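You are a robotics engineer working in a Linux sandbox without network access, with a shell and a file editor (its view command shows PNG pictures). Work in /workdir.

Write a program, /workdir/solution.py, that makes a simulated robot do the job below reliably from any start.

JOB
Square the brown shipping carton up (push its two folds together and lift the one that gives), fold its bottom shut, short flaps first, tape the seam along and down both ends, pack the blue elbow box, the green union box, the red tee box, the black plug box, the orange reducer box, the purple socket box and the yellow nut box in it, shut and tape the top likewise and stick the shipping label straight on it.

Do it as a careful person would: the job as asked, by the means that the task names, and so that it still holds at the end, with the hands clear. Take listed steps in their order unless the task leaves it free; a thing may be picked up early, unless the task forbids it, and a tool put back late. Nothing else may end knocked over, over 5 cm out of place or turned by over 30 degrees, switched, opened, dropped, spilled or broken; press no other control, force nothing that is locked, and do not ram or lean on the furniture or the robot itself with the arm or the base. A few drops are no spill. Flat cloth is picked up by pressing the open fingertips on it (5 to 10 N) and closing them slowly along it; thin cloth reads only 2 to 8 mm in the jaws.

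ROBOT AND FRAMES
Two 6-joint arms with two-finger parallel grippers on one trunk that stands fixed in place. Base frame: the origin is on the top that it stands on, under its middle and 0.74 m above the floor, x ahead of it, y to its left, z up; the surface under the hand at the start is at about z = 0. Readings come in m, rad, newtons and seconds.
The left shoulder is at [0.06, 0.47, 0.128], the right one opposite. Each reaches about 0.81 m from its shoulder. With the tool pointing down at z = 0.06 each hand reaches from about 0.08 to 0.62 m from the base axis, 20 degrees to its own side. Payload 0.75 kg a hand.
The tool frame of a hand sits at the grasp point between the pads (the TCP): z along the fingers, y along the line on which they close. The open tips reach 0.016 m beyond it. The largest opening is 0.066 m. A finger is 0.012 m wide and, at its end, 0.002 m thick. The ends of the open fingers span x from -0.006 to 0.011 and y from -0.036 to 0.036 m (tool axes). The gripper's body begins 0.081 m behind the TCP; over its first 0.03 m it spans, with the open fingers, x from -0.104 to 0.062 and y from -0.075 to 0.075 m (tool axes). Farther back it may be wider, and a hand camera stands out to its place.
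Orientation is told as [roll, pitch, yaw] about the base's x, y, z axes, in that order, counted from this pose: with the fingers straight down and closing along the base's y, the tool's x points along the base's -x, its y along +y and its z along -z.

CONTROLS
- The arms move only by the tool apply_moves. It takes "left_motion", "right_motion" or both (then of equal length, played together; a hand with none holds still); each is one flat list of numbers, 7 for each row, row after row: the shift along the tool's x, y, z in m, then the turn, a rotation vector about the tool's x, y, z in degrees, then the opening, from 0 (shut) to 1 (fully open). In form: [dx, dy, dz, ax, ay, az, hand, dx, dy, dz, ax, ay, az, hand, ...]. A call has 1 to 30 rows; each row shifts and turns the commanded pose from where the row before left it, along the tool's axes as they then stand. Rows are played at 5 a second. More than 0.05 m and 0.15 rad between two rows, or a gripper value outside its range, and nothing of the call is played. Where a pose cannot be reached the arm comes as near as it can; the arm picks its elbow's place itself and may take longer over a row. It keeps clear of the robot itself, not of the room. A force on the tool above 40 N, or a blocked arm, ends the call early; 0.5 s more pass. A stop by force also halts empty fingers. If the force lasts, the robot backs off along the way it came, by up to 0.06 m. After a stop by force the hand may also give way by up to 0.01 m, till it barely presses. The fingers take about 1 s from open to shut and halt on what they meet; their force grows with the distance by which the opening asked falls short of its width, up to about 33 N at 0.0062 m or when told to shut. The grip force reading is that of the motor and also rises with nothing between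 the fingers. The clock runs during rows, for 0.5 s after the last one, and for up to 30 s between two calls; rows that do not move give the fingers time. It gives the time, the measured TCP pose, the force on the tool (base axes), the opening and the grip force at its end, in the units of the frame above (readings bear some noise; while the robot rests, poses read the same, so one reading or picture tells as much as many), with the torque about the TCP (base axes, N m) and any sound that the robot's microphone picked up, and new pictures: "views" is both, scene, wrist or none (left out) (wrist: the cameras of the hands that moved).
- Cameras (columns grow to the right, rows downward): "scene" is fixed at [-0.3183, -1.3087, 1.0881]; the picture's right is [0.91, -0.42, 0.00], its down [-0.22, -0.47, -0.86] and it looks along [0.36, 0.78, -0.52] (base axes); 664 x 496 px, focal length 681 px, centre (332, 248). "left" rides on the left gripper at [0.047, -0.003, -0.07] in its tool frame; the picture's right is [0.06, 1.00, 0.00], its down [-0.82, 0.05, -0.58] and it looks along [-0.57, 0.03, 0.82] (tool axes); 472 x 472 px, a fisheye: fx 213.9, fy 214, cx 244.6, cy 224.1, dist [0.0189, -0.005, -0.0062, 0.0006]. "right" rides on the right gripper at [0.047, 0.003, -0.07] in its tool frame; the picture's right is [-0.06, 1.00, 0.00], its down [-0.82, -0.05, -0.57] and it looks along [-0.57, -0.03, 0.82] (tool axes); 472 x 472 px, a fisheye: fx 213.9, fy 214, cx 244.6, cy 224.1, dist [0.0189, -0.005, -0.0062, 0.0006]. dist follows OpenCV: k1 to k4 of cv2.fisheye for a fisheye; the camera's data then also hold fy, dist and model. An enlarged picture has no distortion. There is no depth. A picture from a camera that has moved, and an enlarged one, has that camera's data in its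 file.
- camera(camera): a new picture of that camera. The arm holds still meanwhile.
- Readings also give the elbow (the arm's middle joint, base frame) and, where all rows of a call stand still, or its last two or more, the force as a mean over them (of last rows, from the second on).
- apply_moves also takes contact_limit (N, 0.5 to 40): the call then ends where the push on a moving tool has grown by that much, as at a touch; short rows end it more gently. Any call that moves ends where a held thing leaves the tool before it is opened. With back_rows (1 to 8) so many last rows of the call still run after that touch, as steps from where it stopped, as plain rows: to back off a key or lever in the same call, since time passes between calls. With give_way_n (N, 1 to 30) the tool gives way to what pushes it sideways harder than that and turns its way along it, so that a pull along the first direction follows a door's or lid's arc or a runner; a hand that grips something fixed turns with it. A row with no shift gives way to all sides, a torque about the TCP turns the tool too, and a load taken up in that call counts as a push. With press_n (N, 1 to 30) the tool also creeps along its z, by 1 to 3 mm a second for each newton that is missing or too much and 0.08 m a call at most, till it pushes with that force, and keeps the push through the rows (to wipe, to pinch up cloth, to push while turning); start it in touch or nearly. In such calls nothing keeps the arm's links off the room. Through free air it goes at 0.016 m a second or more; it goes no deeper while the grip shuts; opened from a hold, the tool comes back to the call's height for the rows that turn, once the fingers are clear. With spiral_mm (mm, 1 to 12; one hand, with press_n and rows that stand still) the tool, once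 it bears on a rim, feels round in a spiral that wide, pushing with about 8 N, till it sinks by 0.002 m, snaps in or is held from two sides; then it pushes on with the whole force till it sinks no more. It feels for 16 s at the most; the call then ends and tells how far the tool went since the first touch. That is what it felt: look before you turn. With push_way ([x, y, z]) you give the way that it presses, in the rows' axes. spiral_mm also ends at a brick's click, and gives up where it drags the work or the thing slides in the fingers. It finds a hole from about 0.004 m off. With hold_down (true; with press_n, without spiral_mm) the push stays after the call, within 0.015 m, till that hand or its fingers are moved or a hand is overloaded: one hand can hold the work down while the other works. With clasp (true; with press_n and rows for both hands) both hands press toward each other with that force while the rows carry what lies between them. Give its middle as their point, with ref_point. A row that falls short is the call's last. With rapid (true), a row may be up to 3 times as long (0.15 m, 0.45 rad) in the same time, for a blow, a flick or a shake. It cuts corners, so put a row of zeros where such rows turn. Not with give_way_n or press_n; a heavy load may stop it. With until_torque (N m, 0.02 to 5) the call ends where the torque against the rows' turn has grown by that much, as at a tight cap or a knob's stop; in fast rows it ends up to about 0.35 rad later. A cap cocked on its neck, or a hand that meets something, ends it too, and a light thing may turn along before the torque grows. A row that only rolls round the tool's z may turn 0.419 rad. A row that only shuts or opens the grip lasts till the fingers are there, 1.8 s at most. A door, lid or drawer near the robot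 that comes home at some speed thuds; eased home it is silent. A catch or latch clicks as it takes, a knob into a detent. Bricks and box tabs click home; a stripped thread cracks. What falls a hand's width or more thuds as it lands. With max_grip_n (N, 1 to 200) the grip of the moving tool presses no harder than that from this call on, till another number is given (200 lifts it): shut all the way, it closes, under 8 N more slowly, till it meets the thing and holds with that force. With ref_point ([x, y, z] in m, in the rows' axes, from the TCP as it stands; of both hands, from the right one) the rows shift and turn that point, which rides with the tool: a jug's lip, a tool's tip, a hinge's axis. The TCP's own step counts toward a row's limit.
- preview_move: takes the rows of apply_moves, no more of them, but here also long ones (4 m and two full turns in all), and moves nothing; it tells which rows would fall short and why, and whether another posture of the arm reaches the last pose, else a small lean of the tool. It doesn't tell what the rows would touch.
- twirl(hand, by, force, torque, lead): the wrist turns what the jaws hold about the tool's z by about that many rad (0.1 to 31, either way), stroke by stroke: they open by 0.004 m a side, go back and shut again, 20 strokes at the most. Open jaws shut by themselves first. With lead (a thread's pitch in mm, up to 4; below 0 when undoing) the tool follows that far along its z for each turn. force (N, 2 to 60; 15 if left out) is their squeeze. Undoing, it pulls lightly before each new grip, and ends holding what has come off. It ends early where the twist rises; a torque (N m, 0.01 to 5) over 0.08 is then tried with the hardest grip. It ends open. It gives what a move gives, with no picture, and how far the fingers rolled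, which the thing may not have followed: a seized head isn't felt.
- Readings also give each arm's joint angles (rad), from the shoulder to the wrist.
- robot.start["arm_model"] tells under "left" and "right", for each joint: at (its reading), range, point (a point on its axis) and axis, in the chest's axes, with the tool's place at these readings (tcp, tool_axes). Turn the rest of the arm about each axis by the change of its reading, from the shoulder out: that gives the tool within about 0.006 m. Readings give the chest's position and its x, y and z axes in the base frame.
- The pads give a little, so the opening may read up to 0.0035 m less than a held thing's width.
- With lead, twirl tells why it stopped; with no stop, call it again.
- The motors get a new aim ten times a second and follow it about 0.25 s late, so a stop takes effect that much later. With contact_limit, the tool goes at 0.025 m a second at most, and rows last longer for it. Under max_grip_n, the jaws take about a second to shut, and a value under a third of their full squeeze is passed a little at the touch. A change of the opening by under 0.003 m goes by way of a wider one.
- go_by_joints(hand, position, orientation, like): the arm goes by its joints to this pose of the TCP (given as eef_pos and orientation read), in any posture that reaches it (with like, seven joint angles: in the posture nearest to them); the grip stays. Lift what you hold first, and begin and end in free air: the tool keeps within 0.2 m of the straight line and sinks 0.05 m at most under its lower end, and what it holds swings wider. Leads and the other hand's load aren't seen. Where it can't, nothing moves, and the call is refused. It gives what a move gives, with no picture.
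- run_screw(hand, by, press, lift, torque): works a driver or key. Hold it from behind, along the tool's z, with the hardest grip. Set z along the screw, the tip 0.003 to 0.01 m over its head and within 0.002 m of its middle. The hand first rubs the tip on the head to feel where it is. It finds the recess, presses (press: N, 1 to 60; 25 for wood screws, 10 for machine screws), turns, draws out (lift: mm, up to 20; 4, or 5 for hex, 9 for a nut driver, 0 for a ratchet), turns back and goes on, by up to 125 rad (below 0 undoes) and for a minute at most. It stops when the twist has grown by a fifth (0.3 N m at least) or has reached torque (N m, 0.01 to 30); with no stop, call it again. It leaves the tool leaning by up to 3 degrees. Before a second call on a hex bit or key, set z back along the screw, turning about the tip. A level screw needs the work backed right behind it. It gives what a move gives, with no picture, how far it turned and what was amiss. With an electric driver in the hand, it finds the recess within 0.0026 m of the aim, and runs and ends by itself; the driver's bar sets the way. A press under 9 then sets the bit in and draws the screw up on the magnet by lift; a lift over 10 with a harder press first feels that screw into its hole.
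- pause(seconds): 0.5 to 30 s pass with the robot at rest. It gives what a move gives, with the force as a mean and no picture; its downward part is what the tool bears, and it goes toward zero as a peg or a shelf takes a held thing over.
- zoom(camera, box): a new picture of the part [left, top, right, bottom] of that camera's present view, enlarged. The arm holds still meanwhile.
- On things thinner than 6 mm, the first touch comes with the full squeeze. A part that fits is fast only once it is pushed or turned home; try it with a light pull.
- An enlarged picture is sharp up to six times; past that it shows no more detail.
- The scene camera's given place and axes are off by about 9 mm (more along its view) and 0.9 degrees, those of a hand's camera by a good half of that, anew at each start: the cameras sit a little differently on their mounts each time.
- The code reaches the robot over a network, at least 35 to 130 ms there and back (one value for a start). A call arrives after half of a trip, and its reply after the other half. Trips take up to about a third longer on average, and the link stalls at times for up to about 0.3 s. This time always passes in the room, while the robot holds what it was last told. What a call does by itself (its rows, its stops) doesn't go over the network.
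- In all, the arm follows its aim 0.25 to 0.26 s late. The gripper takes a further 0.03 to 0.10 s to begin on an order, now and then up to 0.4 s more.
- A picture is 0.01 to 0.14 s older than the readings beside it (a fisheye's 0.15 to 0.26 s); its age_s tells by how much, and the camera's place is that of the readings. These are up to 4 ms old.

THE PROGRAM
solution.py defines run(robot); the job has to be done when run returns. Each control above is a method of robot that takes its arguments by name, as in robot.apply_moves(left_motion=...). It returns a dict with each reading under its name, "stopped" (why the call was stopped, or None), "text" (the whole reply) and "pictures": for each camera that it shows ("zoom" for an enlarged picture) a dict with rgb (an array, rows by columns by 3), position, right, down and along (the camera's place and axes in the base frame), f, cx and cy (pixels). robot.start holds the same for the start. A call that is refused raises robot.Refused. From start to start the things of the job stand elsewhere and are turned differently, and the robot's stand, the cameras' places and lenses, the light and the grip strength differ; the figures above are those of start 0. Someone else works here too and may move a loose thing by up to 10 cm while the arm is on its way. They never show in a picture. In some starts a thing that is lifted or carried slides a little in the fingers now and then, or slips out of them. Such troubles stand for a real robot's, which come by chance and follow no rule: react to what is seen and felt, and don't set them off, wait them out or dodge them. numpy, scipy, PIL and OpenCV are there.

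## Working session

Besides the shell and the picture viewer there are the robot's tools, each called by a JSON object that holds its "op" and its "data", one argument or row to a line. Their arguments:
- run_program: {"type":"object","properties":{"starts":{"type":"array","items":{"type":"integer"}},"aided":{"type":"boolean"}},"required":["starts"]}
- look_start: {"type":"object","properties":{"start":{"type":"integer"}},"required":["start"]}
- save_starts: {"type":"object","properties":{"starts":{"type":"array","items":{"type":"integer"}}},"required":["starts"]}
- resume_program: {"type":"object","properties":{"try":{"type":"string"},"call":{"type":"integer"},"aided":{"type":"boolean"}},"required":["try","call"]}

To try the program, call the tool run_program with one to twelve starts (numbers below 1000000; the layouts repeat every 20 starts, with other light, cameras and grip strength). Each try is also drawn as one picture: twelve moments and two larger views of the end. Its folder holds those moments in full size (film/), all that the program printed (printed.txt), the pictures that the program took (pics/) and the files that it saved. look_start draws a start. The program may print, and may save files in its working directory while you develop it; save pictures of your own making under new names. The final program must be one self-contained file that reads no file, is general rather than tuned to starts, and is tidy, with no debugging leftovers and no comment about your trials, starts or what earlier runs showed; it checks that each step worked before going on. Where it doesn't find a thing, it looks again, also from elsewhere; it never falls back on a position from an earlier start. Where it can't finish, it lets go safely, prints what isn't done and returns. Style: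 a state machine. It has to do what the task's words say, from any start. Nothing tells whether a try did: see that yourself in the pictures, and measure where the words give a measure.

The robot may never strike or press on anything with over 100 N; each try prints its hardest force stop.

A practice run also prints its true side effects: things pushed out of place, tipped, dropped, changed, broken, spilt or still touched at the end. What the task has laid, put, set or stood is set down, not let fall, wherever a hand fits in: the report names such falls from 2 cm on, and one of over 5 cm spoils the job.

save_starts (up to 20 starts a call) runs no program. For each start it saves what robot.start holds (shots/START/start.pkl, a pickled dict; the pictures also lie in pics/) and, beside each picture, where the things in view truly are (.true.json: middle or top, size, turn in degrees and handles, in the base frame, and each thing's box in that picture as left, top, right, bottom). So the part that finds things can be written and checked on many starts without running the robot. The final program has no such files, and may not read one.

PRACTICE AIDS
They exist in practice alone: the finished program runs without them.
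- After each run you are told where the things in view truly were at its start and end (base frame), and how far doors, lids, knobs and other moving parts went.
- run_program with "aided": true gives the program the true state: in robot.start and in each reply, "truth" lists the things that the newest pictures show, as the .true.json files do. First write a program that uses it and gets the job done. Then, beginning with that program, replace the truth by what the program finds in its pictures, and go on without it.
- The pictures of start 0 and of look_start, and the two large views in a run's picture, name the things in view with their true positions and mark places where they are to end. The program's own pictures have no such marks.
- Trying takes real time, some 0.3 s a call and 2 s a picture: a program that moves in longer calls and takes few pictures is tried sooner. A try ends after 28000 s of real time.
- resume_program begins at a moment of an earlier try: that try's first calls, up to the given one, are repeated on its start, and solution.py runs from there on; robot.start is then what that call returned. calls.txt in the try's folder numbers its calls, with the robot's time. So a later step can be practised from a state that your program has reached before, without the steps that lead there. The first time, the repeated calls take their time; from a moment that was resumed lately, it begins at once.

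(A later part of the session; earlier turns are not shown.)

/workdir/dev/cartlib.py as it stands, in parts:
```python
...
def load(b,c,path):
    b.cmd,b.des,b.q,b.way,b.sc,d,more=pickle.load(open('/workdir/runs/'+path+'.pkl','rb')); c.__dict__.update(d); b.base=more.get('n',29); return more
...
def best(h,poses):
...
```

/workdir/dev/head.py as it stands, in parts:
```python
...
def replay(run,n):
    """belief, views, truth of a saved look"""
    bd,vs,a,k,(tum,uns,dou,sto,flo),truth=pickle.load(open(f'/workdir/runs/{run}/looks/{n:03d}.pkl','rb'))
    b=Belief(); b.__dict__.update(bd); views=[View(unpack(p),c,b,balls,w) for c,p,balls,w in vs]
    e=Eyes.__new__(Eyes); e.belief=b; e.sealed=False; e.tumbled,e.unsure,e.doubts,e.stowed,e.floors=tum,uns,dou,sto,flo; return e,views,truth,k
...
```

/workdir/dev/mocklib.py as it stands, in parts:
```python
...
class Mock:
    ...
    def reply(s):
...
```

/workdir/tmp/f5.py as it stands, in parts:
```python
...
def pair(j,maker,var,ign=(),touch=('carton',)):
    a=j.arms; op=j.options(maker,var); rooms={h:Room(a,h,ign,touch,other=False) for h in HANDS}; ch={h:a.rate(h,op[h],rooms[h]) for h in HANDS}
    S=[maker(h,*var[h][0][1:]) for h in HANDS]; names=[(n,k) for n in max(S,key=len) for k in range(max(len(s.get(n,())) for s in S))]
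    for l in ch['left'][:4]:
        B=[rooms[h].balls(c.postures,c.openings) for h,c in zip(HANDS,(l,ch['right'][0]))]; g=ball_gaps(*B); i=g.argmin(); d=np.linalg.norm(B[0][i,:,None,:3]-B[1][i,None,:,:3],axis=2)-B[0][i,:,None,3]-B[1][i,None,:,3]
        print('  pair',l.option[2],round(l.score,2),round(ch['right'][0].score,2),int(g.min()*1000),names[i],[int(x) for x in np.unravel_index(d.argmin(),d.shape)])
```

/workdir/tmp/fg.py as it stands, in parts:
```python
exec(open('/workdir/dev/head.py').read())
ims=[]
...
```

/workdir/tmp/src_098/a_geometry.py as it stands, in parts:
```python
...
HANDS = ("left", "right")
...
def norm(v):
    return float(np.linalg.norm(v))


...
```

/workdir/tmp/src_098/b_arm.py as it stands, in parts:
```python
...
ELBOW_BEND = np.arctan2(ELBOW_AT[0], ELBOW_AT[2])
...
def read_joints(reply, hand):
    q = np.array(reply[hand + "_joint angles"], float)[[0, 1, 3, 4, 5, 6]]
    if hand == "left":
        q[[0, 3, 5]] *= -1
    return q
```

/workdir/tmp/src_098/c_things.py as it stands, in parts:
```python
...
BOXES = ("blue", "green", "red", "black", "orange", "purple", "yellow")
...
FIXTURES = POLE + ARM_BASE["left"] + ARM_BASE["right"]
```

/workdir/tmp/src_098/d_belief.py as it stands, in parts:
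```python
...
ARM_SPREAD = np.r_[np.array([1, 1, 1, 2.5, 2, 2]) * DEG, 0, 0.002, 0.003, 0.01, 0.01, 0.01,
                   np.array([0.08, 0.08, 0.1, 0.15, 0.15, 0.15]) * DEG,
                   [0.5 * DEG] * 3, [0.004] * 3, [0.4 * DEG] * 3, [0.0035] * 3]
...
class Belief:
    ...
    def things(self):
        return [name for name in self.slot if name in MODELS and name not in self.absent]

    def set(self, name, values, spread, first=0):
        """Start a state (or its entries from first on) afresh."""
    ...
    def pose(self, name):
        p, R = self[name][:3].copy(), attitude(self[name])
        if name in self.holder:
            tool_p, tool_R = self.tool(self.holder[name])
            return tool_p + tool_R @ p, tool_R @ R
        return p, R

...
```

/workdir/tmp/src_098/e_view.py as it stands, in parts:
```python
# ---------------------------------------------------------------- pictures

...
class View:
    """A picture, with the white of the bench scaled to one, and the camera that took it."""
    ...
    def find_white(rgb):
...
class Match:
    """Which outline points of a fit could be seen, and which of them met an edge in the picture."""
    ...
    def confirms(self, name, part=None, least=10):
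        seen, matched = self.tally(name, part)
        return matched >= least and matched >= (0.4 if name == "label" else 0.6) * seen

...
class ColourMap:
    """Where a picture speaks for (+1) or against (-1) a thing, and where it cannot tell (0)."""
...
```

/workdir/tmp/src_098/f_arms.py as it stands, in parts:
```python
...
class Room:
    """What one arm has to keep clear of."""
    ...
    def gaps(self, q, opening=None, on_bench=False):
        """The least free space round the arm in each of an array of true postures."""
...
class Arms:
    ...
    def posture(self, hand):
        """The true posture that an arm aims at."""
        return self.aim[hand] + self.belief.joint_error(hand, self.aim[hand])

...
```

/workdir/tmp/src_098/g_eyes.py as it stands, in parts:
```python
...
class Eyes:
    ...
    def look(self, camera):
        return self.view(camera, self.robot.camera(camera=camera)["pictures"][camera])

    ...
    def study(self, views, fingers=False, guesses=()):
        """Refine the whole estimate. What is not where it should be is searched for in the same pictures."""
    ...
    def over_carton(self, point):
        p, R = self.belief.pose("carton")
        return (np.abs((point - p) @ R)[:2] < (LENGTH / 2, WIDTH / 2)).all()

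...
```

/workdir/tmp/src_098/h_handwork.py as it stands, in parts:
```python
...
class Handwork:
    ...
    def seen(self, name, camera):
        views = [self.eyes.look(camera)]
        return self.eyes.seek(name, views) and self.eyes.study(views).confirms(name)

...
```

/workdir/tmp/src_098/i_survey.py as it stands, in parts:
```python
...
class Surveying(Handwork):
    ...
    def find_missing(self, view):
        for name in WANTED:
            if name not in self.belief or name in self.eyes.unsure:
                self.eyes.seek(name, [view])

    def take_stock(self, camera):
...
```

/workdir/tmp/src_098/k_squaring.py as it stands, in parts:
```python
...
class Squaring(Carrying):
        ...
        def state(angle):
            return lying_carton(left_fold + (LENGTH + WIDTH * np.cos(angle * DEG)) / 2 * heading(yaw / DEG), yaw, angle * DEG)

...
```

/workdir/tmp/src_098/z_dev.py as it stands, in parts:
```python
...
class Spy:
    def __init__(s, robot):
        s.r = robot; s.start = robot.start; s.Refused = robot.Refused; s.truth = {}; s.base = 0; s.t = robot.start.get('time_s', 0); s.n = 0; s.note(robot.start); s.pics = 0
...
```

View /workdir/tmp/m1.png

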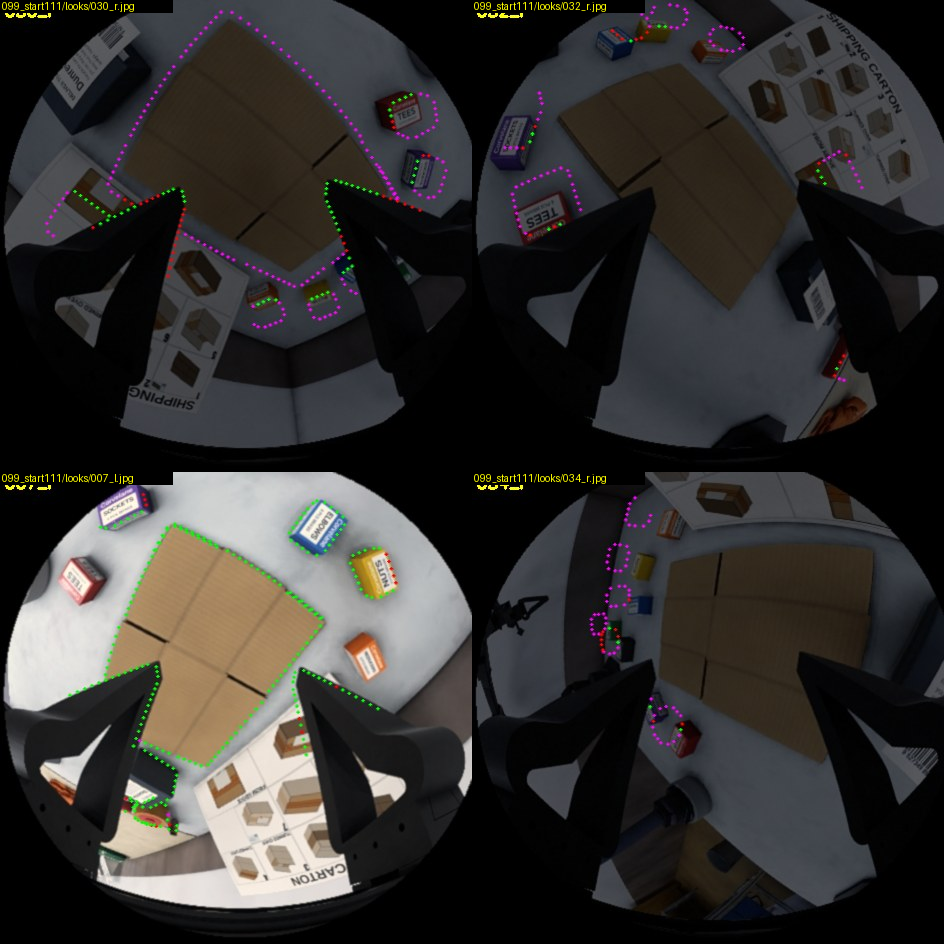

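```bash
cd /workdir; sed -n 1,135p src/e_view.py; cat > tmp/t1.py <<'E'
exec(open('/workdir/dev/head.py').read())
np.set_printoptions(precision=2,suppress=True,linewidth=200)
for n in (7,30,32,34,43):
    e,views,truth,k=replay('099_start111',n); v=views[0]; print(n,v.white,np.percentile(v.rgb,[50,90,99]))
s=pickle.load(open(f'/workdir/shots/111/start.pkl','rb'))
for c,p in s['pictures'].items(): print(c,np.percentile(p['rgb'],[50,90,99]))
E
python3 tmp/t1.py; ls shots/111/pics; ls runs/099_start111/pics | head -20
```

```text
# ---------------------------------------------------------------- pictures

# hue and its tolerance (degrees), least and greatest saturation, least and greatest brightness
COLOURS = {"card": (33, 8, 0.24, 0.8, 0.05, 1.3), "tape": (30, 10, 0.5, 1.1, 0.15, 1.6),
           "blue": (218, 16, 0.4, 1.1, 0.25, 1.6), "green": (138, 25, 0.32, 1.1, 0.15, 1.6),
           "red": (0, 9, 0.42, 1.1, 0.2, 1.6), "orange": (19.5, 7, 0.5, 1.1, 0.3, 1.6),
           "purple": (261, 18, 0.32, 1.1, 0.2, 1.6), "yellow": (47, 8, 0.5, 1.1, 0.3, 1.6),
           "black": (0, 999, -1, 0.4, -1, 0.42), "slate": (0, 999, -1, 0.55, -1, 0.5),
           "paper": (0, 999, -1, 0.2, 0.75, 9), "print": (0, 999, -1, 0.3, 0.45, 9),
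           "grey": (0, 999, -1, 0.4, -1, 0.95)}
NEAREST = 0.036  # a camera shows nothing sharply that is nearer


def likeness(rgb, colour, rim=False):
    """From 0 to 1: how well white-balanced pixels fit a named colour (paler, on a thin or glossy rim)."""
    hue, tolerance, dull, vivid, dark, bright = COLOURS[colour]
    if rim and colour in (*BOXES, "tape"):
        tolerance, dull, bright = tolerance + 5, dull * 0.45, bright + 0.12
    h, s, v = np.moveaxis(cv2.cvtColor(np.ascontiguousarray(rgb), cv2.COLOR_RGB2HSV), 2, 0)
    fit = ramp(np.abs(wrap(h - hue, 360)), tolerance + 3, tolerance - 3)
    fit *= ramp(s, dull - 0.05, dull + 0.05) * ramp(s, vivid + 0.05, vivid - 0.05)
    return fit * ramp(v, dark - 0.04, dark + 0.04) * ramp(v, bright + 0.06, bright - 0.06)


def robot_likeness(rgb):
    """From 0 to 1: dark and without colour, as the arms and the rim of a fisheye are."""
    top = rgb.max(axis=-1)
    return ramp(top, 0.52, 0.42) * np.maximum(ramp((top - rgb.min(axis=-1)) / (top + 1e-3), 0.3, 0.2), top < 0.06)


class View:
    """A picture, with the white of the bench scaled to one, and the camera that took it."""

    def __init__(self, picture, camera, belief, balls, white=None):
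        self.camera, self.belief = camera, belief
        rgb = picture["rgb"].astype(np.float32)
        self.white = self.find_white(rgb) if white is None else white
        self.rgb = cv2.GaussianBlur(rgb / self.white, (0, 0), 0.6)
        self.size = np.array(rgb.shape[1::-1])
        self.focal = np.array([picture["f"], picture.get("fy", picture["f"])])
        self.centre = np.array([picture["cx"], picture["cy"]]) - 0.5
        self.dist = picture["dist"] if picture.get("model") == "fisheye" else None
        self.told_p = np.array(picture["position"], float)
        self.told_R = frame(picture["along"], np.array(picture["down"], float))
        self.balls = balls
        if camera != "scene":
            self.in_tool = forward(camera, belief.read[camera])[1].T @ self.told_R
        self.place()

    @staticmethod
    def find_white(rgb):
        pixels = rgb[::4, ::4].reshape(-1, 3)
        top = pixels.max(axis=1)
        plain = pixels[(top - pixels.min(axis=1) < 0.24 * top) & (top > 110) & (top < 252)]
        if len(plain) < 50:
            return np.full(3, 200, np.float32)
        level = plain.sum(axis=1)
        return np.median(plain[level >= np.percentile(level, 40)], axis=0)

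    def place(self):
        """Put the camera where the estimate has it."""
        if self.camera == "scene":
            e = self.belief["scene"]
            self.p, self.R = self.told_p + e[3:], rot(e[:3]) @ self.told_R
        else:
            e = self.belief[self.camera][MOUNT]
            p, R = self.belief.tool(self.camera)
            self.p, self.R = p + R @ (CAMERA_AT[self.camera] + e[3:]), R @ rot(e[:3]) @ self.in_tool

    def twists(self):
        """How the camera moves with every entry of the estimate."""
        belief = self.belief
        if self.camera == "scene":
            J = np.zeros((6, len(belief.mean)))
            J[:, belief.slot["scene"]] = free_twists(np.eye(3), self.p)
        else:
            J = belief.tool_twists(self.camera)
            J[:, belief.slot[self.camera]][:, MOUNT] = free_twists(belief.tool(self.camera)[1], self.p)
        return J

    def bend(self, angle):
        k, a = self.dist, angle * angle
        return angle * (1 + a * (k[0] + a * (k[1] + a * (k[2] + a * k[3]))))

    def pixels(self, points):
        local = (points - self.p) @ self.R
        if self.dist is None:
            return self.centre + self.focal * local[..., :2] / np.maximum(local[..., 2:], 1e-3)
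        r = np.hypot(local[..., 0], local[..., 1]) + 1e-12
        angle = np.minimum(np.arctan2(r, local[..., 2]), 1.5)
        return self.centre + self.focal * local[..., :2] * (self.bend(angle) / r)[..., None]

    def rays(self, pixels):
        xy = (np.asarray(pixels, float) - self.centre) / self.focal
        if self.dist is None:
            return unit(np.concatenate([xy, np.ones(xy.shape[:-1] + (1,))], axis=-1)) @ self.R.T
        r = np.hypot(xy[..., 0], xy[..., 1])[..., None] + 1e-12
        angle = np.minimum(r, 1.4)
        for _ in range(3):
            angle = np.minimum(angle + r - self.bend(angle), 1.5)
        return np.concatenate([xy / r * np.sin(angle), np.cos(angle)], axis=-1) @ self.R.T

    def shows(self, pixels):
        inside = ((pixels > 2) & (pixels < self.size - 3)).all(axis=-1)
        if self.dist is not None:
            inside &= np.linalg.norm((pixels - self.centre) / self.focal, axis=-1) < 1.07
        return inside

    def sample(self, pixels, image=None):
        """Values of the picture (or of a map made from it) at a two-dimensional array of pixels."""
        return cv2.remap(self.rgb if image is None else image, pixels.astype(np.float32), None,
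                         cv2.INTER_LINEAR, borderMode=cv2.BORDER_CONSTANT)


def cast(origin, rays, solids):
    """Distance, index and normal of the first of the placed solids that each ray meets."""
    depth, index, normal = np.full(len(rays), np.inf), np.full(len(rays), -1), np.zeros((len(rays), 3))
    for i, (solid, R, p) in enumerate(solids):
        away = p - origin
        reach, dist = norm(solid.half), norm(away)
        near = np.flatnonzero(rays @ away > (np.sqrt(dist ** 2 - reach ** 2) if dist > reach else -dist))
        if len(near):
            t, face = solid.hit(-away @ R, rays[near] @ R)
            nearer = t < depth[near]
            k = near[nearer]
            depth[k], index[k], normal[k] = t[nearer], i, solid.normals[face[nearer]] @ R.T
    return depth, index, normal


def behind_balls(origin, points, balls):
    """Which points are hidden from the origin by any of the balls (x, y, z, radius)."""
    if not len(balls):
        return np.zeros(len(points), bool)
    sight, away = points - origin, balls[:, :3] - origin
    dist = np.linalg.norm(sight, axis=1, keepdims=True)
7 [191. 209. 229.] [0.5  1.06 1.16]
30 [200. 200. 200.] [0.14 0.35 0.41]
32 [200. 200. 200.] [0.15 0.33 0.38]
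34 [200. 200. 200.] [0.11 0.35 0.39]
43 [200. 200. 200.] [0.14 0.35 0.39]
scene [150. 199. 216.]
right [28. 73. 87.]
left [ 90. 221. 253.]
000_left.json
000_left.png
000_left.true.json
000_right.json
000_right.png
000_right.true.json
000_scene.json
000_scene.png
000_scene.true.json
000_left.json
000_left.png
000_right.json
000_right.png
000_scene.json
000_scene.png
005_zoom.json
005_zoom.png
008_left.json
008_left.png
012_left.json
012_left.png
016_left.json
016_left.png
020_left.json
020_left.png
024_left.json
024_left.png
027_left.json
027_left.png
```

{"op": "save_starts", "data": {
  "starts": [300,301,302,303,304,305,306,307,308,309,310,311,312,313,314,315,316,317,318,319]
}}

```text
shots/300: start.pkl, pics/000_scene.true.json, pics/000_right.true.json, pics/000_left.true.json
shots/301: start.pkl, pics/000_scene.true.json, pics/000_right.true.json, pics/000_left.true.json
shots/302: start.pkl, pics/000_scene.true.json, pics/000_right.true.json, pics/000_left.true.json
shots/303: start.pkl, pics/000_scene.true.json, pics/000_right.true.json, pics/000_left.true.json
shots/304: start.pkl, pics/000_scene.true.json, pics/000_right.true.json, pics/000_left.true.json
shots/305: start.pkl, pics/000_scene.true.json, pics/000_right.true.json, pics/000_left.true.json
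shots/306: start.pkl, pics/000_scene.true.json, pics/000_right.true.json, pics/000_left.true.json
shots/307: start.pkl, pics/000_scene.true.json, pics/000_right.true.json, pics/000_left.true.json
shots/308: start.pkl, pics/000_scene.true.json, pics/000_right.true.json, pics/000_left.true.json
shots/309: start.pkl, pics/000_scene.true.json, pics/000_right.true.json, pics/000_left.true.json
shots/310: start.pkl, pics/000_scene.true.json, pics/000_right.true.json, pics/000_left.true.json
shots/311: start.pkl, pics/000_scene.true.json, pics/000_right.true.json, pics/000_left.true.json
shots/312: start.pkl, pics/000_scene.true.json, pics/000_right.true.json, pics/000_left.true.json
shots/313: start.pkl, pics/000_scene.true.json, pics/000_right.true.json, pics/000_left.true.json
shots/314: start.pkl, pics/000_scene.true.json, pics/000_right.true.json, pics/000_left.true.json
shots/315: start.pkl, pics/000_scene.true.json, pics/000_right.true.json, pics/000_left.true.json
shots/316: start.pkl, pics/000_scene.true.json, pics/000_right.true.json, pics/000_left.true.json
shots/317: start.pkl, pics/000_scene.true.json, pics/000_right.true.json, pics/000_left.true.json
shots/318: start.pkl, pics/000_scene.true.json, pics/000_right.true.json, pics/000_left.true.json
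shots/319: start.pkl, pics/000_scene.true.json, pics/000_right.true.json, pics/000_left.true.json
```

```bash
cd /workdir; cat > tmp/t1.py <<'E'
exec(open('/workdir/dev/head.py').read())
np.set_printoptions(precision=2,suppress=True,linewidth=200)
def new_white(rgb):
    pixels = rgb[::4, ::4].reshape(-1, 3)
    top = pixels.max(axis=1)
    lit = pixels[(top > 0.47 * np.percentile(top, 97)) & (top < 252)]
    tint = np.ptp(lit, axis=1) / lit.max(axis=1)
    plain = lit[tint <= max(0.24, np.percentile(tint, 40))]
    level = plain.sum(axis=1)
    return np.median(plain[level >= np.percentile(level, 40)], axis=0)
rows=[];seen=set()
for d in sorted(glob.glob('shots/*/pics'))+sorted(glob.glob('runs/0*_start*/pics')):
    n=int(d.split('/')[1].split('start')[-1].split('_')[0])
    if n in seen or not os.path.exists(d+'/000_left.png'): continue
    seen.add(n)
    for c in ('scene','left','right'):
        rgb=cv2.imread(f'{d}/000_{c}.png')[...,::-1].astype(np.float32); top=rgb.max(axis=2)
        a,b=View.find_white(rgb),new_white(rgb)
        rows.append((b.max(),n,c,a,b,(top>=252).mean(),np.ptp(b)/b.max(),f'{d}/000_{c}.png'))
print(len(seen))
rows.sort(key=lambda r:r[0])
for r in rows[:8]: print('dark',r[1:7])
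for r in sorted(rows,key=lambda r:-r[5])[:8]: print('sat',r[1:])
for r in sorted(rows,key=lambda r:-r[6])[:6]: print('cast',r[1:7])
for r in sorted(rows,key=lambda r:-np.abs(r[3]/r[4]-1).max())[:8]: print('diff',r[1:7])
for f in sorted(glob.glob('shots/*/start.pkl')):
    s=pickle.load(open(f,'rb'))
    for h in HANDS:
        q=read_joints(s,h)
        if q[2]<1.0 or abs(q[0])>0.5 or s[h+'_width']<0.06 or s[h+'_eef_pos'][2]<0.17: print(f,h,q,s[h+'_eef_pos'])
E
python3 tmp/t1.py
```

```text
75
dark (111, 'right', array([200., 200., 200.], dtype=float32), array([68., 70., 76.], dtype=float32), np.float64(0.0), np.float32(0.10526316))
dark (8, 'left', array([143., 156., 167.], dtype=float32), array([142., 155., 166.], dtype=float32), np.float64(0.0), np.float32(0.14457831))
dark (109, 'left', array([147., 154., 167.], dtype=float32), array([146., 153., 166.], dtype=float32), np.float64(0.0), np.float32(0.12048193))
dark (87, 'left', array([154., 158., 169.], dtype=float32), array([153., 156., 167.], dtype=float32), np.float64(0.0), np.float32(0.08383234))
dark (306, 'left', array([149., 159., 173.], dtype=float32), array([148., 158., 172.], dtype=float32), np.float64(0.0), np.float32(0.13953489))
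dark (70, 'left', array([159., 163., 175.], dtype=float32), array([158., 163., 175.], dtype=float32), np.float64(0.0), np.float32(0.09714286))
dark (86, 'left', array([162., 167., 177.], dtype=float32), array([161., 167., 176.], dtype=float32), np.float64(0.0), np.float32(0.08522727))
dark (92, 'left', array([142., 158., 179.], dtype=float32), array([142., 157., 179.], dtype=float32), np.float64(0.0), np.float32(0.20670392))
sat (308, 'left', array([193., 210., 231.], dtype=float32), array([195., 212., 233.], dtype=float32), np.float64(0.2704188810686584), np.float32(0.16309012), 'shots/308/pics/000_left.png')
sat (308, 'right', array([196., 216., 236.], dtype=float32), array([197., 216., 237.], dtype=float32), np.float64(0.26509085033036484), np.float32(0.16877638), 'shots/308/pics/000_right.png')
sat (14, 'scene', array([228., 231., 236.], dtype=float32), array([229., 232., 237.], dtype=float32), np.float64(0.2582649144966965), np.float32(0.033755273), 'shots/14/pics/000_scene.png')
sat (84, 'scene', array([206., 217., 238.], dtype=float32), array([207., 219., 239.], dtype=float32), np.float64(0.24587361542945976), np.float32(0.13389121), 'runs/095_start84/pics/000_scene.png')
sat (11, 'left', array([205., 224., 236.], dtype=float32), array([206., 225., 237.], dtype=float32), np.float64(0.23702779373743177), np.float32(0.1308017), 'shots/11/pics/000_left.png')
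sat (0, 'scene', array([207., 220., 242.], dtype=float32), array([207., 220., 243.], dtype=float32), np.float64(0.23362806062961525), np.float32(0.14814815), 'shots/0/pics/000_scene.png')
sat (2, 'right', array([207., 224., 238.], dtype=float32), array([208., 224., 239.], dtype=float32), np.float64(0.21082752800919277), np.float32(0.12970711), 'shots/2/pics/000_right.png')
sat (318, 'scene', array([198., 217., 240.], dtype=float32), array([199., 218., 241.], dtype=float32), np.float64(0.2036017052079285), np.float32(0.17427386), 'shots/318/pics/000_scene.png')
cast (84, 'right', array([187., 211., 237.], dtype=float32), array([187., 212., 237.], dtype=float32), np.float64(0.004690642056880207), np.float32(0.21097046))
cast (6, 'right', array([184., 202., 232.], dtype=float32), array([184., 202., 233.], dtype=float32), np.float64(0.0002334099396725079), np.float32(0.21030043))
cast (92, 'left', array([142., 158., 179.], dtype=float32), array([142., 157., 179.], dtype=float32), np.float64(0.0), np.float32(0.20670392))
cast (108, 'left', array([173., 193., 217.], dtype=float32), array([173., 193., 217.], dtype=float32), np.float64(0.0048342789428325195), np.float32(0.20276497))
cast (84, 'left', array([193., 212., 242.], dtype=float32), array([193., 212., 242.], dtype=float32), np.float64(0.1265216532605573), np.float32(0.20247933))
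cast (98, 'left', array([175., 195., 218.], dtype=float32), array([175., 195., 219.], dtype=float32), np.float64(0.05407928756104568), np.float32(0.20091324))
diff (111, 'right', array([200., 200., 200.], dtype=float32), array([68., 70., 76.], dtype=float32), np.float64(0.0), np.float32(0.10526316))
diff (87, 'left', array([154., 158., 169.], dtype=float32), array([153., 156., 167.], dtype=float32), np.float64(0.0), np.float32(0.08383234))
diff (316, 'right', array([189., 188., 186.], dtype=float32), array([188., 187., 184.], dtype=float32), np.float64(1.3465958058029302e-05), np.float32(0.021276595))
diff (308, 'left', array([193., 210., 231.], dtype=float32), array([195., 212., 233.], dtype=float32), np.float64(0.2704188810686584), np.float32(0.16309012))
diff (7, 'right', array([205., 201., 201.], dtype=float32), array([204., 200., 199.], dtype=float32), np.float64(3.1420568802068374e-05), np.float32(0.024509804))
diff (307, 'right', array([206., 204., 218.], dtype=float32), array([207., 206., 220.], dtype=float32), np.float64(0.012680443837977593), np.float32(0.06363636))
diff (107, 'right', array([212., 206., 210.], dtype=float32), array([211., 205., 208.], dtype=float32), np.float64(0.0), np.float32(0.028436018))
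diff (84, 'scene', array([206., 217., 238.], dtype=float32), array([207., 219., 239.], dtype=float32), np.float64(0.24587361542945976), np.float32(0.13389121))
shots/1/start.pkl right [1.12 0.75 0.47 0.   1.93 1.12] [0.29, 0.0049, 0.2085]
shots/11/start.pkl left [-0.64 -0.16  1.46 -0.    1.85 -0.64] [0.2986, 0.2936, 0.3157]
shots/110/start.pkl right [1.13 0.92 0.15 0.   2.09 1.13] [0.2892, 0.0135, 0.2061]
shots/13/start.pkl right [1.13 0.86 0.26 0.   2.04 1.12] [0.2899, 0.0117, 0.2088]
shots/15/start.pkl right [1.12 0.72 0.53 0.   1.91 1.11] [0.2903, 0.0017, 0.2082]
shots/17/start.pkl right [1.13 0.85 0.27 0.   2.03 1.12] [0.2898, 0.0123, 0.2078]
shots/19/start.pkl left [-0.61 -0.35  1.55  0.    1.95 -0.61] [0.2504, 0.3359, 0.3385]
shots/2/start.pkl left [-0.55 -0.23  1.62 -0.    1.75 -0.54] [0.3037, 0.3224, 0.2856]
shots/3/start.pkl right [1.12 0.73 0.51 0.   1.91 1.11] [0.2898, 0.0027, 0.2084]
shots/301/start.pkl right [1.13 0.86 0.27 0.   2.03 1.13] [0.2897, 0.012, 0.2083]
shots/302/start.pkl left [-0.63 -0.19  1.44 -0.    1.9  -0.63] [0.29, 0.302, 0.328]
shots/303/start.pkl left [-0.62 -0.23  1.47 -0.    1.91 -0.62] [0.2796, 0.3119, 0.3312]
shots/305/start.pkl right [1.12 0.72 0.53 0.   1.91 1.11] [0.2903, 0.0017, 0.2081]
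shots/308/start.pkl left [-0.63 -0.23  1.57 -0.    1.81 -0.63] [0.286, 0.3056, 0.304]
shots/308/start.pkl right [1.12 0.79 0.4  0.   1.96 1.12] [0.2897, 0.0087, 0.2088]
shots/309/start.pkl right [1.12 0.73 0.5  0.   1.92 1.11] [0.2902, 0.0032, 0.2091]
shots/310/start.pkl left [-0.63 -0.21  1.49 -0.    1.87 -0.63] [0.2884, 0.3037, 0.32]
shots/312/start.pkl right [1.12 0.82 0.34 0.   1.99 1.12] [0.2897, 0.0108, 0.2086]
shots/313/start.pkl left [-0.51 -0.4   1.69 -0.    1.85 -0.51] [0.258, 0.3607, 0.3091]
shots/313/start.pkl right [1.12 0.8  0.38 0.   1.97 1.12] [0.2901, 0.0095, 0.2093]
shots/314/start.pkl right [1.13 0.86 0.27 0.   2.03 1.12] [0.2898, 0.0121, 0.2076]
shots/316/start.pkl left [-0.63 -0.18  1.41  0.    1.92 -0.63] [0.2914, 0.3014, 0.3334]
shots/317/start.pkl left [-0.62 -0.29  1.5  -0.    1.94 -0.62] [0.2648, 0.3246, 0.3395]
shots/317/start.pkl right [1.13 0.84 0.29 0.   2.02 1.12] [0.2898, 0.0111, 0.208]
shots/7/start.pkl left [-0.62 -0.24  1.51 -0.    1.89 -0.62] [0.2784, 0.3124, 0.3244]
shots/8/start.pkl right [1.12 0.73 0.52 0.   1.91 1.11] [0.2898, 0.0026, 0.2085]
```

```bash
cd /workdir; cat > tmp/p171.py <<'E'
import sys; sys.path.insert(0,'dev'); from ed import sub
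sub('e_view','''        plain = pixels[(top - pixels.min(axis=1) < 0.24 * top) & (top > 110) & (top < 252)]
        if len(plain) < 50:
            return np.full(3, 200, np.float32)
''','''        lit = pixels[(top > 0.47 * np.percentile(top, 97)) & (top < 252)]
        if len(lit) < 50:
            return np.full(3, 200, np.float32)
        tint = np.ptp(lit, axis=1) / lit.max(axis=1)
        plain = lit[tint <= max(0.24, np.percentile(tint, 40))]
''')
sub('e_view','''    def __init__(self, view, name):
        self.view, self.name, belief''','''    def __init__(self, view, name, rivals=()):
        self.view, self.name, belief''')
sub('e_view','''[n for n in belief.things() if n != name]) + FIXTURES''','''[n for n in belief.things() if n not in (name, *rivals)]) + FIXTURES''')
sub('f_arms','''        """After a stop the robot's own aim is not known exactly; this sets it anew."""
        q = self.aim[hand]
''','''        """After a stop the robot's own aim is not known exactly; this sets it anew, and bends a stretched elbow."""
        q = self.aim[hand]
        if self.stretched(hand):
            q = q + (0.55 - q[2]) * np.array([0, -0.7, 1, 0, -0.3, 0])
''')
sub('f_arms','''        self.command[hand] = p, R
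        self.adrift.discard(hand)
        if self.reply["stopped"]:
''','''        self.command[hand], self.aim[hand] = (p, R), q
        self.adrift.discard(hand)
        if self.reply["stopped"] or self.stretched(hand):
''')
sub('f_arms','''    def regain(self, hand):''','''    def stretched(self, hand):
        """From here, rows might bend the elbow the wrong way."""
        return self.belief.read[hand][2] < ELBOW_BEND + 0.08

    def regain(self, hand):''')
sub('f_arms','''                if h in self.adrift and Room(self, h, ignore).gaps(self.posture(h))[0] > 0.012:''',
'''                if h in self.adrift and (self.stretched(h) or Room(self, h, ignore).gaps(self.posture(h))[0] > 0.012):''')
sub('g_eyes','''        others = [p - self.belief.pose(n)[0] for n in BOXES if n != name and n in self.belief and n not in self.unsure]
        borne = p[2] < 0.05 or self.over_carton(p) and any(norm(away[:2]) < 0.04 for away in others)
        return borne and p[1] > -0.2 and all(norm(away) > 0.03 for away in others)
''','''        others = {n: p - self.belief.pose(n)[0] for n in BOXES if n != name and n in self.belief and n not in self.unsure}
        borne = p[2] < 0.05 or self.over_carton(p) and any(norm(away[:2]) < 0.04 for away in others.values())
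        return borne and p[1] > -0.2 and all(norm(away) > 0.03 for n, away in others.items() if n not in self.rivals(name))

    def rivals(self, name):
        """A coloured box that is missing may have been taken for the black one, which it resembles in the shade."""
        missing = name in BOXES and name != "black" and (name not in self.belief or name in self.unsure)
        return ["black"] if missing and "black" in self.belief and "black" not in (*self.stowed, *self.belief.holder) else []
''')
sub('g_eyes','''            colours = ColourMap(view, name)
            groups''','''            colours = ColourMap(view, name, self.rivals(name))
            groups''')
sub('g_eyes','''            best, view = max(trials, key=lambda pair: pair[0].score)
''','''            best, view = max(trials, key=lambda pair: pair[0].score)
            mistaken = {n for n in self.rivals(name) if norm(belief[n][:3] - best.state[:3]) < 0.03}
            belief.absent |= mistaken
            self.unsure |= mistaken
''')
sub('i_survey','''            self.eyes.study([view], fingers=over_bench)
        self.find_missing(view)
        return view
''','''            match = self.eyes.study([view], fingers=over_bench)
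        self.find_missing(view)
        return view, match
''')
sub('i_survey','''        view = self.eyes.look(camera)
''','''        view, match = self.eyes.look(camera), Match()
''')
sub('i_survey','''                self.take_stock(hand)
                if "carton" in belief and "carton" not in eyes.unsure:
                    break
''','''                if self.take_stock(hand)[1].confirms("carton"):
                    break
                belief.set(hand, np.zeros(len(ARM_SPREAD)), ARM_SPREAD)
''')
sub('i_survey','''view = self.take_stock(hand)''','''view, _ = self.take_stock(hand)''')
sub('i_survey','''        for camera in ("scene", *HANDS):
            eyes.view''','''        for camera in {"scene", *HANDS} - set(eyes.whole):
            eyes.view''')
E
python3 tmp/p171.py; grep -n "take_stock\|def seek\|seek=" src/z_dev.py; sed -n 1,60p runs/099_start104/log.txt | cut -c1-200; cat src/m_tape.py
```

```text
#0 t0 ===== survey cpu 0 pics 0 real 0
#5 t5    found carton [302 -33   6] [-81.  90.  -0.]
#5 t5    found feeder [ 116 -261   36] [-57.  -0.  -0.]
#5 t5    found leaflet [441  14   0] [ 3. -0. 30.]
#5 t5    found blue [337 346  18] [167.  -0.   0.]
#5 t5    found black [239 426  18] [302.  -0.   0.]
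#5 t5    found yellow [331 227  18] [70. -0.  0.]
#5 t5   go l 0.97  q[-1.1  0.4  1.  -0.   1.7  0. ]
#7 t9 look l 0.1s car 109/109 
#7 t9    found gun [ 372 -495   29] [-6. -0. -0.]
#9 t16 look l 0.1s car 103/107 gun 28/32[,5,-20,0] fee 8/16 
#12 t24 look l 0.1s car 95/96 gun 30/31[,7,-14,0] fee 24/36 
#14 t30 look l 0.2s car 102/104 gun 30/35[,6,-11,0] UNSURE ['feeder']
#17 t42 look l 0.2s car 102/105 UNSURE ['feeder']
#20 t51 look l 0.1s car 92/92 UNSURE ['feeder']
#20 t51   go l 0.60  q[-1.4 -0.2  2.1  0.   1.5  0. ]
#23 t58 look l 0.1s car 59/59 fee 18/30 bla 9/10[196,123,0] 
#23 t58    found red [126 252  18] [18. -0.  0.]
#23 t58    found orange [221 340  18] [155.   0.   0.]
#23 t58    wall [0.665 0.585]
#23 t58   go l 0.89  q[-0.5 -0.3  1.9  0.   1.7  0. ]
#25 t61    found black [262 453  18] [300.   0.   0.]
#25 t61 look l 0.3s car 35/36 bla 29/41[199,126,0] 
#25 t61    found purple [486 378  18] [158.  -0.  -0.]
#25 t61    wall [0.665 0.584]
#25 t61   go l 0.89  q[-0.3 -0.3  2.   0.   1.2  0. ]
#27 t63 look l 0.1s car 37/38 
#27 t63    wall [0.665 0.584]
#28 t65   go r 0.97  q[ 1.   0.3  1.2 -0.   1.6  0. ]
#30 t68    found feeder [ 150 -241   36] [-69.   0.  -0.]
#30 t68 look r 0.3s car 84/93 yel 6/10 
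#33 t76 look r 0.1s car 97/100 fee 5/12 
#36 t84 look r 0.1s car 81/93 bla 6/9[198,126,0] pur 7/12 
#39 t94 look r 0.1s car 86/86 fee 12/20 lea 14/21 bla 9/13[197,126,0] ora 7/12 
#41 t97    found feeder [ 123 -255   37] [-58.  -0.   0.]
#41 t97 look r 0.3s car 88/89 blu 5/8 bla 6/8[197,126,0] yel 6/10 
#43 t100 look r 0.1s car 92/95 pur 7/12 
#43 t100   go r 0.96  q[ 0.6 -0.6  2.1 -0.   1.6  0. ]
#45 t105 look r 0.1s car 51/54 
#45 t105   go r 0.99  q[0.4 0.  1.5 0.  1.5 0. ]
#47 t107 look r 0.1s car 52/53 
#49 t109 look s 0.1s car 100/102 bla 24/26[197,126,0] yel 11/16 
#49 t109 CRASH SystemError('stop') <st:_nosearch:2 < sol:survey:2005 < sol:do_survey:3391 < sol:step:3609 < sol:job_step:3773 < sol:run:3618 < sol:run:3822
#49 t109 END cpu 7 pics 19 real 152 {}
# ---------------------------------------------------------------- taping

GUN_GRIP, GUN_OPENING, LOOSE_GRIP, HANDLE = np.array([-0.054, -0.017, -0.0035]), 0.046, 0.034, 0.024
ROLLER_PRESS = 0.01
GUN_IN_HAND = turn(1, 25 * DEG) @ FINGERS_DOWN @ HALF_ROLL
GUN_HELD = as_state(-GUN_IN_HAND.T @ GUN_GRIP, GUN_IN_HAND.T)
GUN_UPRIGHT = np.column_stack([-Z, X, -Y])
GUN_ON_EDGE = turn(2, 90 * DEG) @ turn(1, 47 * DEG) @ turn(0, -90 * DEG)
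GUN_WAYS = [(abs(turned) / 45 + 0.15 * (swivel == 0), turned, swivel, toward) for turned in (0, 4, -4, 8, -8, 13, -13, 18, -18)
            for swivel, toward in ((0, -90), (0, 90), (-60, -30), (-80, 0), (65, 20))]


def gun_depth(G):
    """How far the gun reaches below its middle."""
    return -(GUN_CORNERS @ G[2]).min()


def gun_rising(p, G, swivel, toward):
    """Poses of the gun from lying flat to hanging free. Lifted flat it would twist in the pads,
    so it is swivelled to suit the wrist and tipped over while the bench still bears it."""
    swivelled = turn(2, swivel * DEG) @ G
    axis = cross(Z, heading(azimuth_of(swivelled[:, 0]) + toward))
    axes = [turn(2, share * swivel * DEG) @ G for share in (0, 0.33, 0.66, 1)]
    axes += [rot(axis * angle * DEG) @ swivelled for angle in (16, 32, 48, 64)]
    poses = [(p * FLAT + (0.002 + gun_depth(R)) * Z, R) for R in axes]
    return poses + [(poses[-1][0] + 0.06 * Z, axes[-1])]


class Taping(Folding):
    def gun_grip(self, hand, turned, swivel, toward):
        """Take the lying gun by its handle. Fingers that come askew keep off the roll until the gun lies straight."""
        p, G = self.belief.pose("gun")
        shy = 0.0005 * max(0, -turned) * X
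        first, G = p + G @ (GUN_GRIP - shy), turn(2, turned * DEG) @ G
        point, R = first + G @ shy, G @ GUN_IN_HAND
        return {"hover": [Pose(first - 0.1 * R[:, 2], R, GUN_OPENING)],
                "down": [Pose(first - back * R[:, 2], R, GUN_OPENING) for back in (0.04, 0)],
                "settle": [Pose(point, R, LOOSE_GRIP)],
                "lift": [Pose(p + G @ GUN_GRIP, G @ GUN_IN_HAND, 0.0)
                         for p, G in gun_rising(point - G @ GUN_GRIP, G, swivel, toward)]}

    def pick_gun(self):
        arms, belief = self.arms, self.belief
        if self.eyes.gun_fallen:
            raise Trouble("the gun has fallen")
        self.inspect("gun", ["right"])
        p, G = belief.pose("gun")
        arms.walls[0] = max(arms.walls[0], (p + GUN_CORNERS @ G.T)[:, 0].max() + 0.03)
        lifts = [(cost, self.gun_grip("right", *way)["lift"], way) for cost, *way in GUN_WAYS]
        with belief.supposing():
            belief["gun"][:], belief.holder["gun"] = GUN_HELD, "right"
            choices = arms.rate("right", lifts, Room(arms, "right", other=False), 10, least=0.004)
        script = self.prepare("gun", self.gun_grip, {"right": [(-choice.score, *choice.option[2]) for choice in choices]})
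        if "gun" not in self.dropped and (self.gun_home is None or norm(belief.pose("gun")[0] - self.gun_left_at) > 0.025):
            self.gun_home = belief.pose("gun")
            self.gun_left_at = self.gun_home[0]
        script.run("down", step=0.009, slack=0.009)
        arms.grip(right=0.0)
        for _ in range(3):  # each squeeze turns the handle straighter between the pads, until it gets no thinner
            before = arms.width("right")
            arms.grip(right=LOOSE_GRIP)
            script.run("settle")
            arms.grip(right=0.0)
            if before - arms.width("right") < 0.0003:
                break
        if not HANDLE - 0.006 < arms.width("right") < HANDLE + 0.005:
            arms.grip(right=GUN_OPENING)
            belief.loosen("gun", JUST_FOUND)
            raise Trouble("the gun's handle was missed")
        arms.hold("gun", "right", np.zeros(6))
        belief.set("gun", GUN_HELD, [0.003, 0.0005, 0.002, 0.004, 0.01, 0.01])
        script.run("lift", step=0.012)

    def doubt_gun(self, angle):
        """The gun can pivot between the pads."""
        state = self.belief["gun"]
        self.belief.loosen("gun", [0.002, 0, 0.002])
        self.belief.stretch("gun", np.r_[cross(Y, state[:3]), 0, 0, 1] * angle * DEG)

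    def gun_return(self, hand, turned, swivel, toward, righted):
        """The way back down. A gun that has pivoted in the fingers can be left for the bench to turn straight."""
        state, down = self.belief["gun"], []
        pivot = rotvec(attitude(GUN_HELD) @ attitude(state).T)[1]
        corners = state[:3] + GUN_CORNERS @ attitude(state).T
        way = gun_rising(self.gun_home[0], turn(2, turned * DEG) @ self.gun_home[1], swivel, toward)
        for spared, pose in zip((0, 0, 0, 0, 0.2, 0.5, 0.8, 1), way):
            p, R, _ = self.holding("gun", *pose)
            R = R @ turn(1, -righted * pivot)
            down.insert(0, Pose(p + spared * max(0, -(p + corners @ R.T)[:, 2].min()) * Z, R, 0.0))
        opened = down[-1]._replace(opening=GUN_OPENING)
        return {"hover": [shifted(down[0], 0.06 * Z)], "down": down, "open": [opened] * 2,
                "leave": [shifted(opened, -0.1 * opened.R[:, 2])]}

    def put_gun_back(self):
        belief = self.belief
        self.doubt_gun(8)
        self.glance("gun", ["right"])
        self.doubt_gun(4)
        ways = [(1.5 * cost + 0.1 * righted + 0.2 * (toward == 90), turned, swivel, toward, righted)
                for cost, turned, swivel, toward in GUN_WAYS for righted in (0, 0.5, 1)]
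        script = self.prepare("gun", self.gun_return, {"right": ways})
        script.run("down", step=0.012)
        belief.let_go("gun", JUST_FOUND)
        self.dropped.add("gun")
        belief.set("gun", as_state(self.gun_home[0], turn(2, script.variants["right"][0] * DEG) @ self.gun_home[1]), JUST_FOUND)
        script.run("open", "leave", step=0.02)
        if not self.glance("gun", ["right"]).confirms("gun"):
            self.inspect("gun", ["right"])
        self.gun_left_at = belief.pose("gun")[0]
        self.dropped.discard("gun")

    def gun_is_home(self):
        p, G = self.belief.pose("gun")
        return norm(p - self.gun_home[0]) < 0.035 and norm(rotvec(G @ self.gun_home[1].T)) < 25 * DEG

    def gun_courses(self):
        """Ways (cost, poses) for a fallen gun to come nearer to how it belongs, low over the bench. It is laid flat,
        or tipped so far that it settles flat, or else stood on edge for a better grip."""
        (p, G), (home, H), balls = self.belief.pose("gun"), self.gun_home, CARRIED_BALLS["gun"]
        solids = self.belief.solids([n for n in self.belief.things() if n in THINGS and n != "gun"]) + FIXTURES
        axis, tilt = cross(heading(azimuth_of(G[:, 2])), Z), np.arccos(np.clip(G[2, 2], -1, 1))
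        rests = [(lean / 100, H @ G.T @ rot(-axis * lean * DEG) @ G) for lean in (0, 35, 50) if lean * DEG <= tilt]
        rests.append((2, turn(2, (90 - azimuth_of(G[:, 0])) * DEG) @ G if abs(G[2, 2]) < 0.3 else GUN_ON_EDGE))
        spots = [home, (home + p) / 2, p, np.array([p[0], home[1], 0]), np.array([0.52, p[1], 0])]
        raised = max(0, p[2] - gun_depth(G)) + 0.006
        for (cost, rest), yaw, spot in itertools.product(rests, range(-180, 180, 20), spots):
            swing, shift = rotvec(turn(2, yaw * DEG) @ rest @ G.T), (spot - p) * FLAT
            if norm(swing) < 135 * DEG and (norm(swing) > 18 * DEG or norm(shift) > 0.03):
                course = [((p + t * shift) * FLAT + (gun_depth(R) + raised * ramp(t, 1, 0.7)) * Z, R)
                          for t in np.linspace(0, 1, 7) for R in [rot(t * swing) @ G]]
                gaps = [(gaps_to(at + balls[:, :3] @ R.T, solids) - balls[:, 3]).min() for at, R in course]
                if min(gaps) > min(0, gaps[0]) - 0.005:
                    yield cost + abs(yaw) / 100 + 4 * norm((spot - home) * FLAT) + ramp(gaps[-1], 0.03, 0), course

    def gun_shift(self, hand, course, side, slant, flip):
        at, in_gun = GUN_GRIP - 0.012 * X, rolled(turn(0, side * DEG) @ turn(1, slant * DEG) @ FINGERS_DOWN, flip)
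        first, *path = [Pose(p + G @ at, G @ in_gun, 0.0) for p, G in [self.belief.pose("gun"), *course[1:]]]

        def backed(pose, distance):
            return Pose(pose.p - distance * pose.R[:, 2], pose.R, GUN_OPENING + 0.012)

        return {"hover": [backed(first, 0.09)], "down": [backed(first, 0.04), backed(first, 0)], "shift": path,
                "open": [backed(path[-1], 0)] * 2, "leave": [backed(path[-1], 0.07)]}

    def shift_gun(self):
        """Take a fallen gun by its handle, from whichever side is free, and bring it on by one stage."""
        ways = [(cost, course, side, slant, flip) for cost, course in self.gun_courses()
                for side in (0, 90) for slant in (25, 0, -25, -50, -130, -155, -180, -205) for flip in (0, 1)
                if all(G[2] @ turn(0, side * DEG) @ turn(1, slant * DEG)[:, 2] > -0.1 for _, G in course[::6])]
        script = self.prepare("gun", self.gun_shift, {"right": ways})
        script.run("down", step=0.009, slack=0.012)
        self.arms.grip(right=0.0)
        self.belief.loosen("gun", ANY_WAY_UP)
        if self.arms.width("right") < HANDLE - 0.008:
            raise Trouble("the gun's handle was missed")
        script.run("shift", step=0.012)
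        self.belief.set("gun", as_state(*script.variants["right"][0][-1]), ANY_WAY_UP)
        script.run("open", "leave", step=0.02)

    def gun_stroke(self, twist, deeper=0.0):
        """The roller runs up the far end, along the seam and down the near end. It hops the edges, on which it would
        catch. Against the ends the gun gives in the fingers, so there the hand is twisted further to press it on."""
        site, hop = self.site("left"), self.edge_hop

        def at(s, z, tilt=0, twist=0, w=0.0):
            w += -0.003 if s > END else 0.007 * ramp(s, -0.08, -0.13) - 0.001
            z -= deeper * (tilt > 40)
            G = site.R @ turn(2, 1.5 * DEG * (s > END)) @ turn(1, -tilt * DEG) @ GUN_UPRIGHT
            pose = self.holding("gun", site.top(s, w, ROLLER_RADIUS + 0.001 + z) - G @ ROLLER, G)
            return pose._replace(R=rot(site.R[:, 1] * twist * DEG) @ pose.R)

        return {"hover": [at(0.17, 0.06)], "hold": [], "lower": [at(0.15, 0, 6), at(0.141, -0.052, 14)],
                "touch": [at(0.12, -0.052, 14)], "stick": [at(0.12, -0.052, 14, twist), at(0.12, -0.049, 14, twist)],
                "climb": [at(0.12, -0.048, 14, twist + 2), at(0.12, 0.002 - hop, 14, twist + 5, w=-0.004),
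                          at(0.114, 0.014, 5, w=-0.004)],
                "edge": [at(END - hop + 0.002, 0.015), at(END - hop, -0.012), at(0.075, -0.012)], "aside": [],
                "along": [at(-0.08, -0.012)], "anchor": [], "over": [at(-0.103, -0.012, 12), at(-0.118, -0.012, 18)],
                "tilt": [at(-0.132, -0.008, 26), at(-0.146, -0.009, 36)],
                "meet": [at(-0.134, -0.014, 49), at(-0.122, -0.017, 52)],
                "down": [at(-0.122, -0.017, 52, -twist - 4), at(-0.122, -0.048, 52, -twist - 4)],
                "off": [at(-0.132, -0.03, 47, -twist / 2)],
                "tear": [at(-0.15, 0.04, 25), at(-0.11, 0.08, 6)], "leave": [at(-0.06, 0.09)]}

    def steadying(self, flip, azimuth, aside, pitch):
        """The left hand first holds the flaps shut, and then the carton down."""
        site = self.site("left")
        first = np.clip(self.folds()[0].min(), 42, 90)

        def across(fold, lift=0.0):
            inward, up = swung(fold, 0.055, 0.003)
            return tip_pose(site.by_long(HALF, up + lift + 0.005, 0), site.axes(azimuth, 60, 180 * flip),
                            min(FULL_OPENING, 2 * (HALF - inward) - 0.003))

        def beside(z, out=0.0):
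            return tip_pose(site.top(0.02, 0.058 + out, z), site.axes(aside, pitch, 180 * flip), 0.0)

        return {"hover": [across(first, 0.05)],
                "hold": [across(first, 0.01), across(first), across((first + 90) / 2), across(90), across(90, -0.012)],
                "aside": [across(90, 0.02), across(90, 0.06), beside(0.06, 0.025)],
                "anchor": [beside(0.02), beside(-0.013)], "leave": [beside(0.06, 0.025)]}

    def stroking(self, hand, *variant):
        return self.gun_stroke(*variant) if hand == "right" else self.steadying(*variant)

    STROKES = {"right": [(0, 14)],
               "left": [(abs(azimuth) / 150 + abs(aside + 50) / 150 + (pitch - 45) / 150, flip, azimuth, aside, pitch)
                        for flip in (0, 1) for azimuth in (0, -12) for aside in (-50, -65, -35) for pitch in (45, 57)]}

    def tape(self):
        """One strip. The sound of the unwinding tape tells that it has taken."""
        arms = self.arms
        self.doubt_gun(8)
        script = self.prepare("carton", self.stroking, self.STROKES, UPPER_FLAPS)
        if "gun" in self.eyes.unsure:
            raise Trouble("the gun does not sit in the fingers as it should")
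        self.expect_flaps(90, 90, 89, doubt=1, shift=0.006)
        script.run("hold", step=0.01, slack=0.027)
        script.run("lower", step=0.02, slack=0.015)
        arms.heard = ""
        script.run("touch", step=0.008)
        for twist in range(6, 27, 4):
            script.stages["right"] = self.gun_stroke(twist)
            script.run("stick")
            if "rip" in arms.heard:
                break
        else:
            script.run("touch", "lower", "hover", step=0.016)
            raise Trouble("the tape did not take on the far end")
        script.run("climb", step=0.008)
        self.eyes.sealed, self.eyes.doubts = True, []
        self.doubt_gun(6)
        self.glance("gun", ["right"])
        script.stages["right"] = self.gun_stroke(twist)
        arms.heard = ""
        script.run("edge", step=0.008)
        if "snap" in arms.heard:  # the strip has parted there, so the next one is to hop the edge more closely
            self.edge_hop = max(0.003, self.edge_hop - 0.004)
        script.run("aside", step=0.02)
        script.run("along", step=0.008)
        deeper = np.clip(1.3 * (ROLLER_PRESS - arms.held_back("right")[2]), 0, 0.008)  # a light press: the roller rides high
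        script.run("anchor", "over", "tilt", step=0.008)
        for more in range(3):
            script.stages["right"] = self.gun_stroke(twist + 5 * more, deeper + 0.004 * more)
            arms.heard = ""
            script.run("meet", "down", "off", step=0.008)
            if "rip" in arms.heard:
                break
        script.run("tear", "leave", step=0.016)

    def tape_cover(self, views):
        """The shares of the seam, and of a tail down either end, on which the pictures show tape."""
        site, covers = self.site("left"), []
        lines = [(Z, [site.top(s, 0) for s in np.linspace(-0.1, 0.1, 21)])]
        lines += [(end * site.R[:, 0], [site.top(end * (END + CARD / 2), 0, -z) for z in np.linspace(0.012, 0.038, 7)])
                  for end in (1, -1)]
        for normal, line in lines:
            points = np.array(line)[:, None] + np.array([-0.04, -0.011, 0.011, 0.04])[:, None] * site.R[:, 1]
            taped = np.zeros(len(line), bool)
            for view in views:
                pixels = view.pixels(points)
                rgb = view.sample(pixels)
                seen = (view.shows(pixels) & (unit(view.p - points) @ normal > 0.25) & (robot_likeness(rgb) < 0.5)).all(axis=1)
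                tint = np.log(rgb[..., 0] + 0.02) - np.log(rgb[..., 2] + 0.02)
                taped |= seen & (np.abs(tint[:, [1, 2]] - tint[:, [0, 3]]).min(axis=1) > 0.17)
            covers.append(taped.mean())
        return covers

    def tape_holds(self):
        """Look at the carton from both ends: does tape run all along the seam and down the ends?"""
        options = {}
        for h in HANDS:
            site = self.site(h)
            options[h] = [(abs(aside) / 120 + abs(pitch - 45) / 80 + abs(distance - 0.22) * 4,
                           [vantage(site.top(-END, 0), azimuth_of(site.R[:, 0]) + aside, pitch, distance)])
                          for aside in (0, 20, -20, 40, -40) for pitch in (45, 35, 55) for distance in (0.22, 0.17)]
        self.go(self.arms.choose(options, other=False))
        views = [self.eyes.look(h) for h in HANDS] + [self.eyes.close_up(self.belief.pose("carton")[0], 0.24)]
        if not self.eyes.study(views).confirms("carton"):
            self.eyes.sealed = False
            raise Trouble("the carton is not as expected")
        return min(self.tape_cover(views)) > 0.84
```

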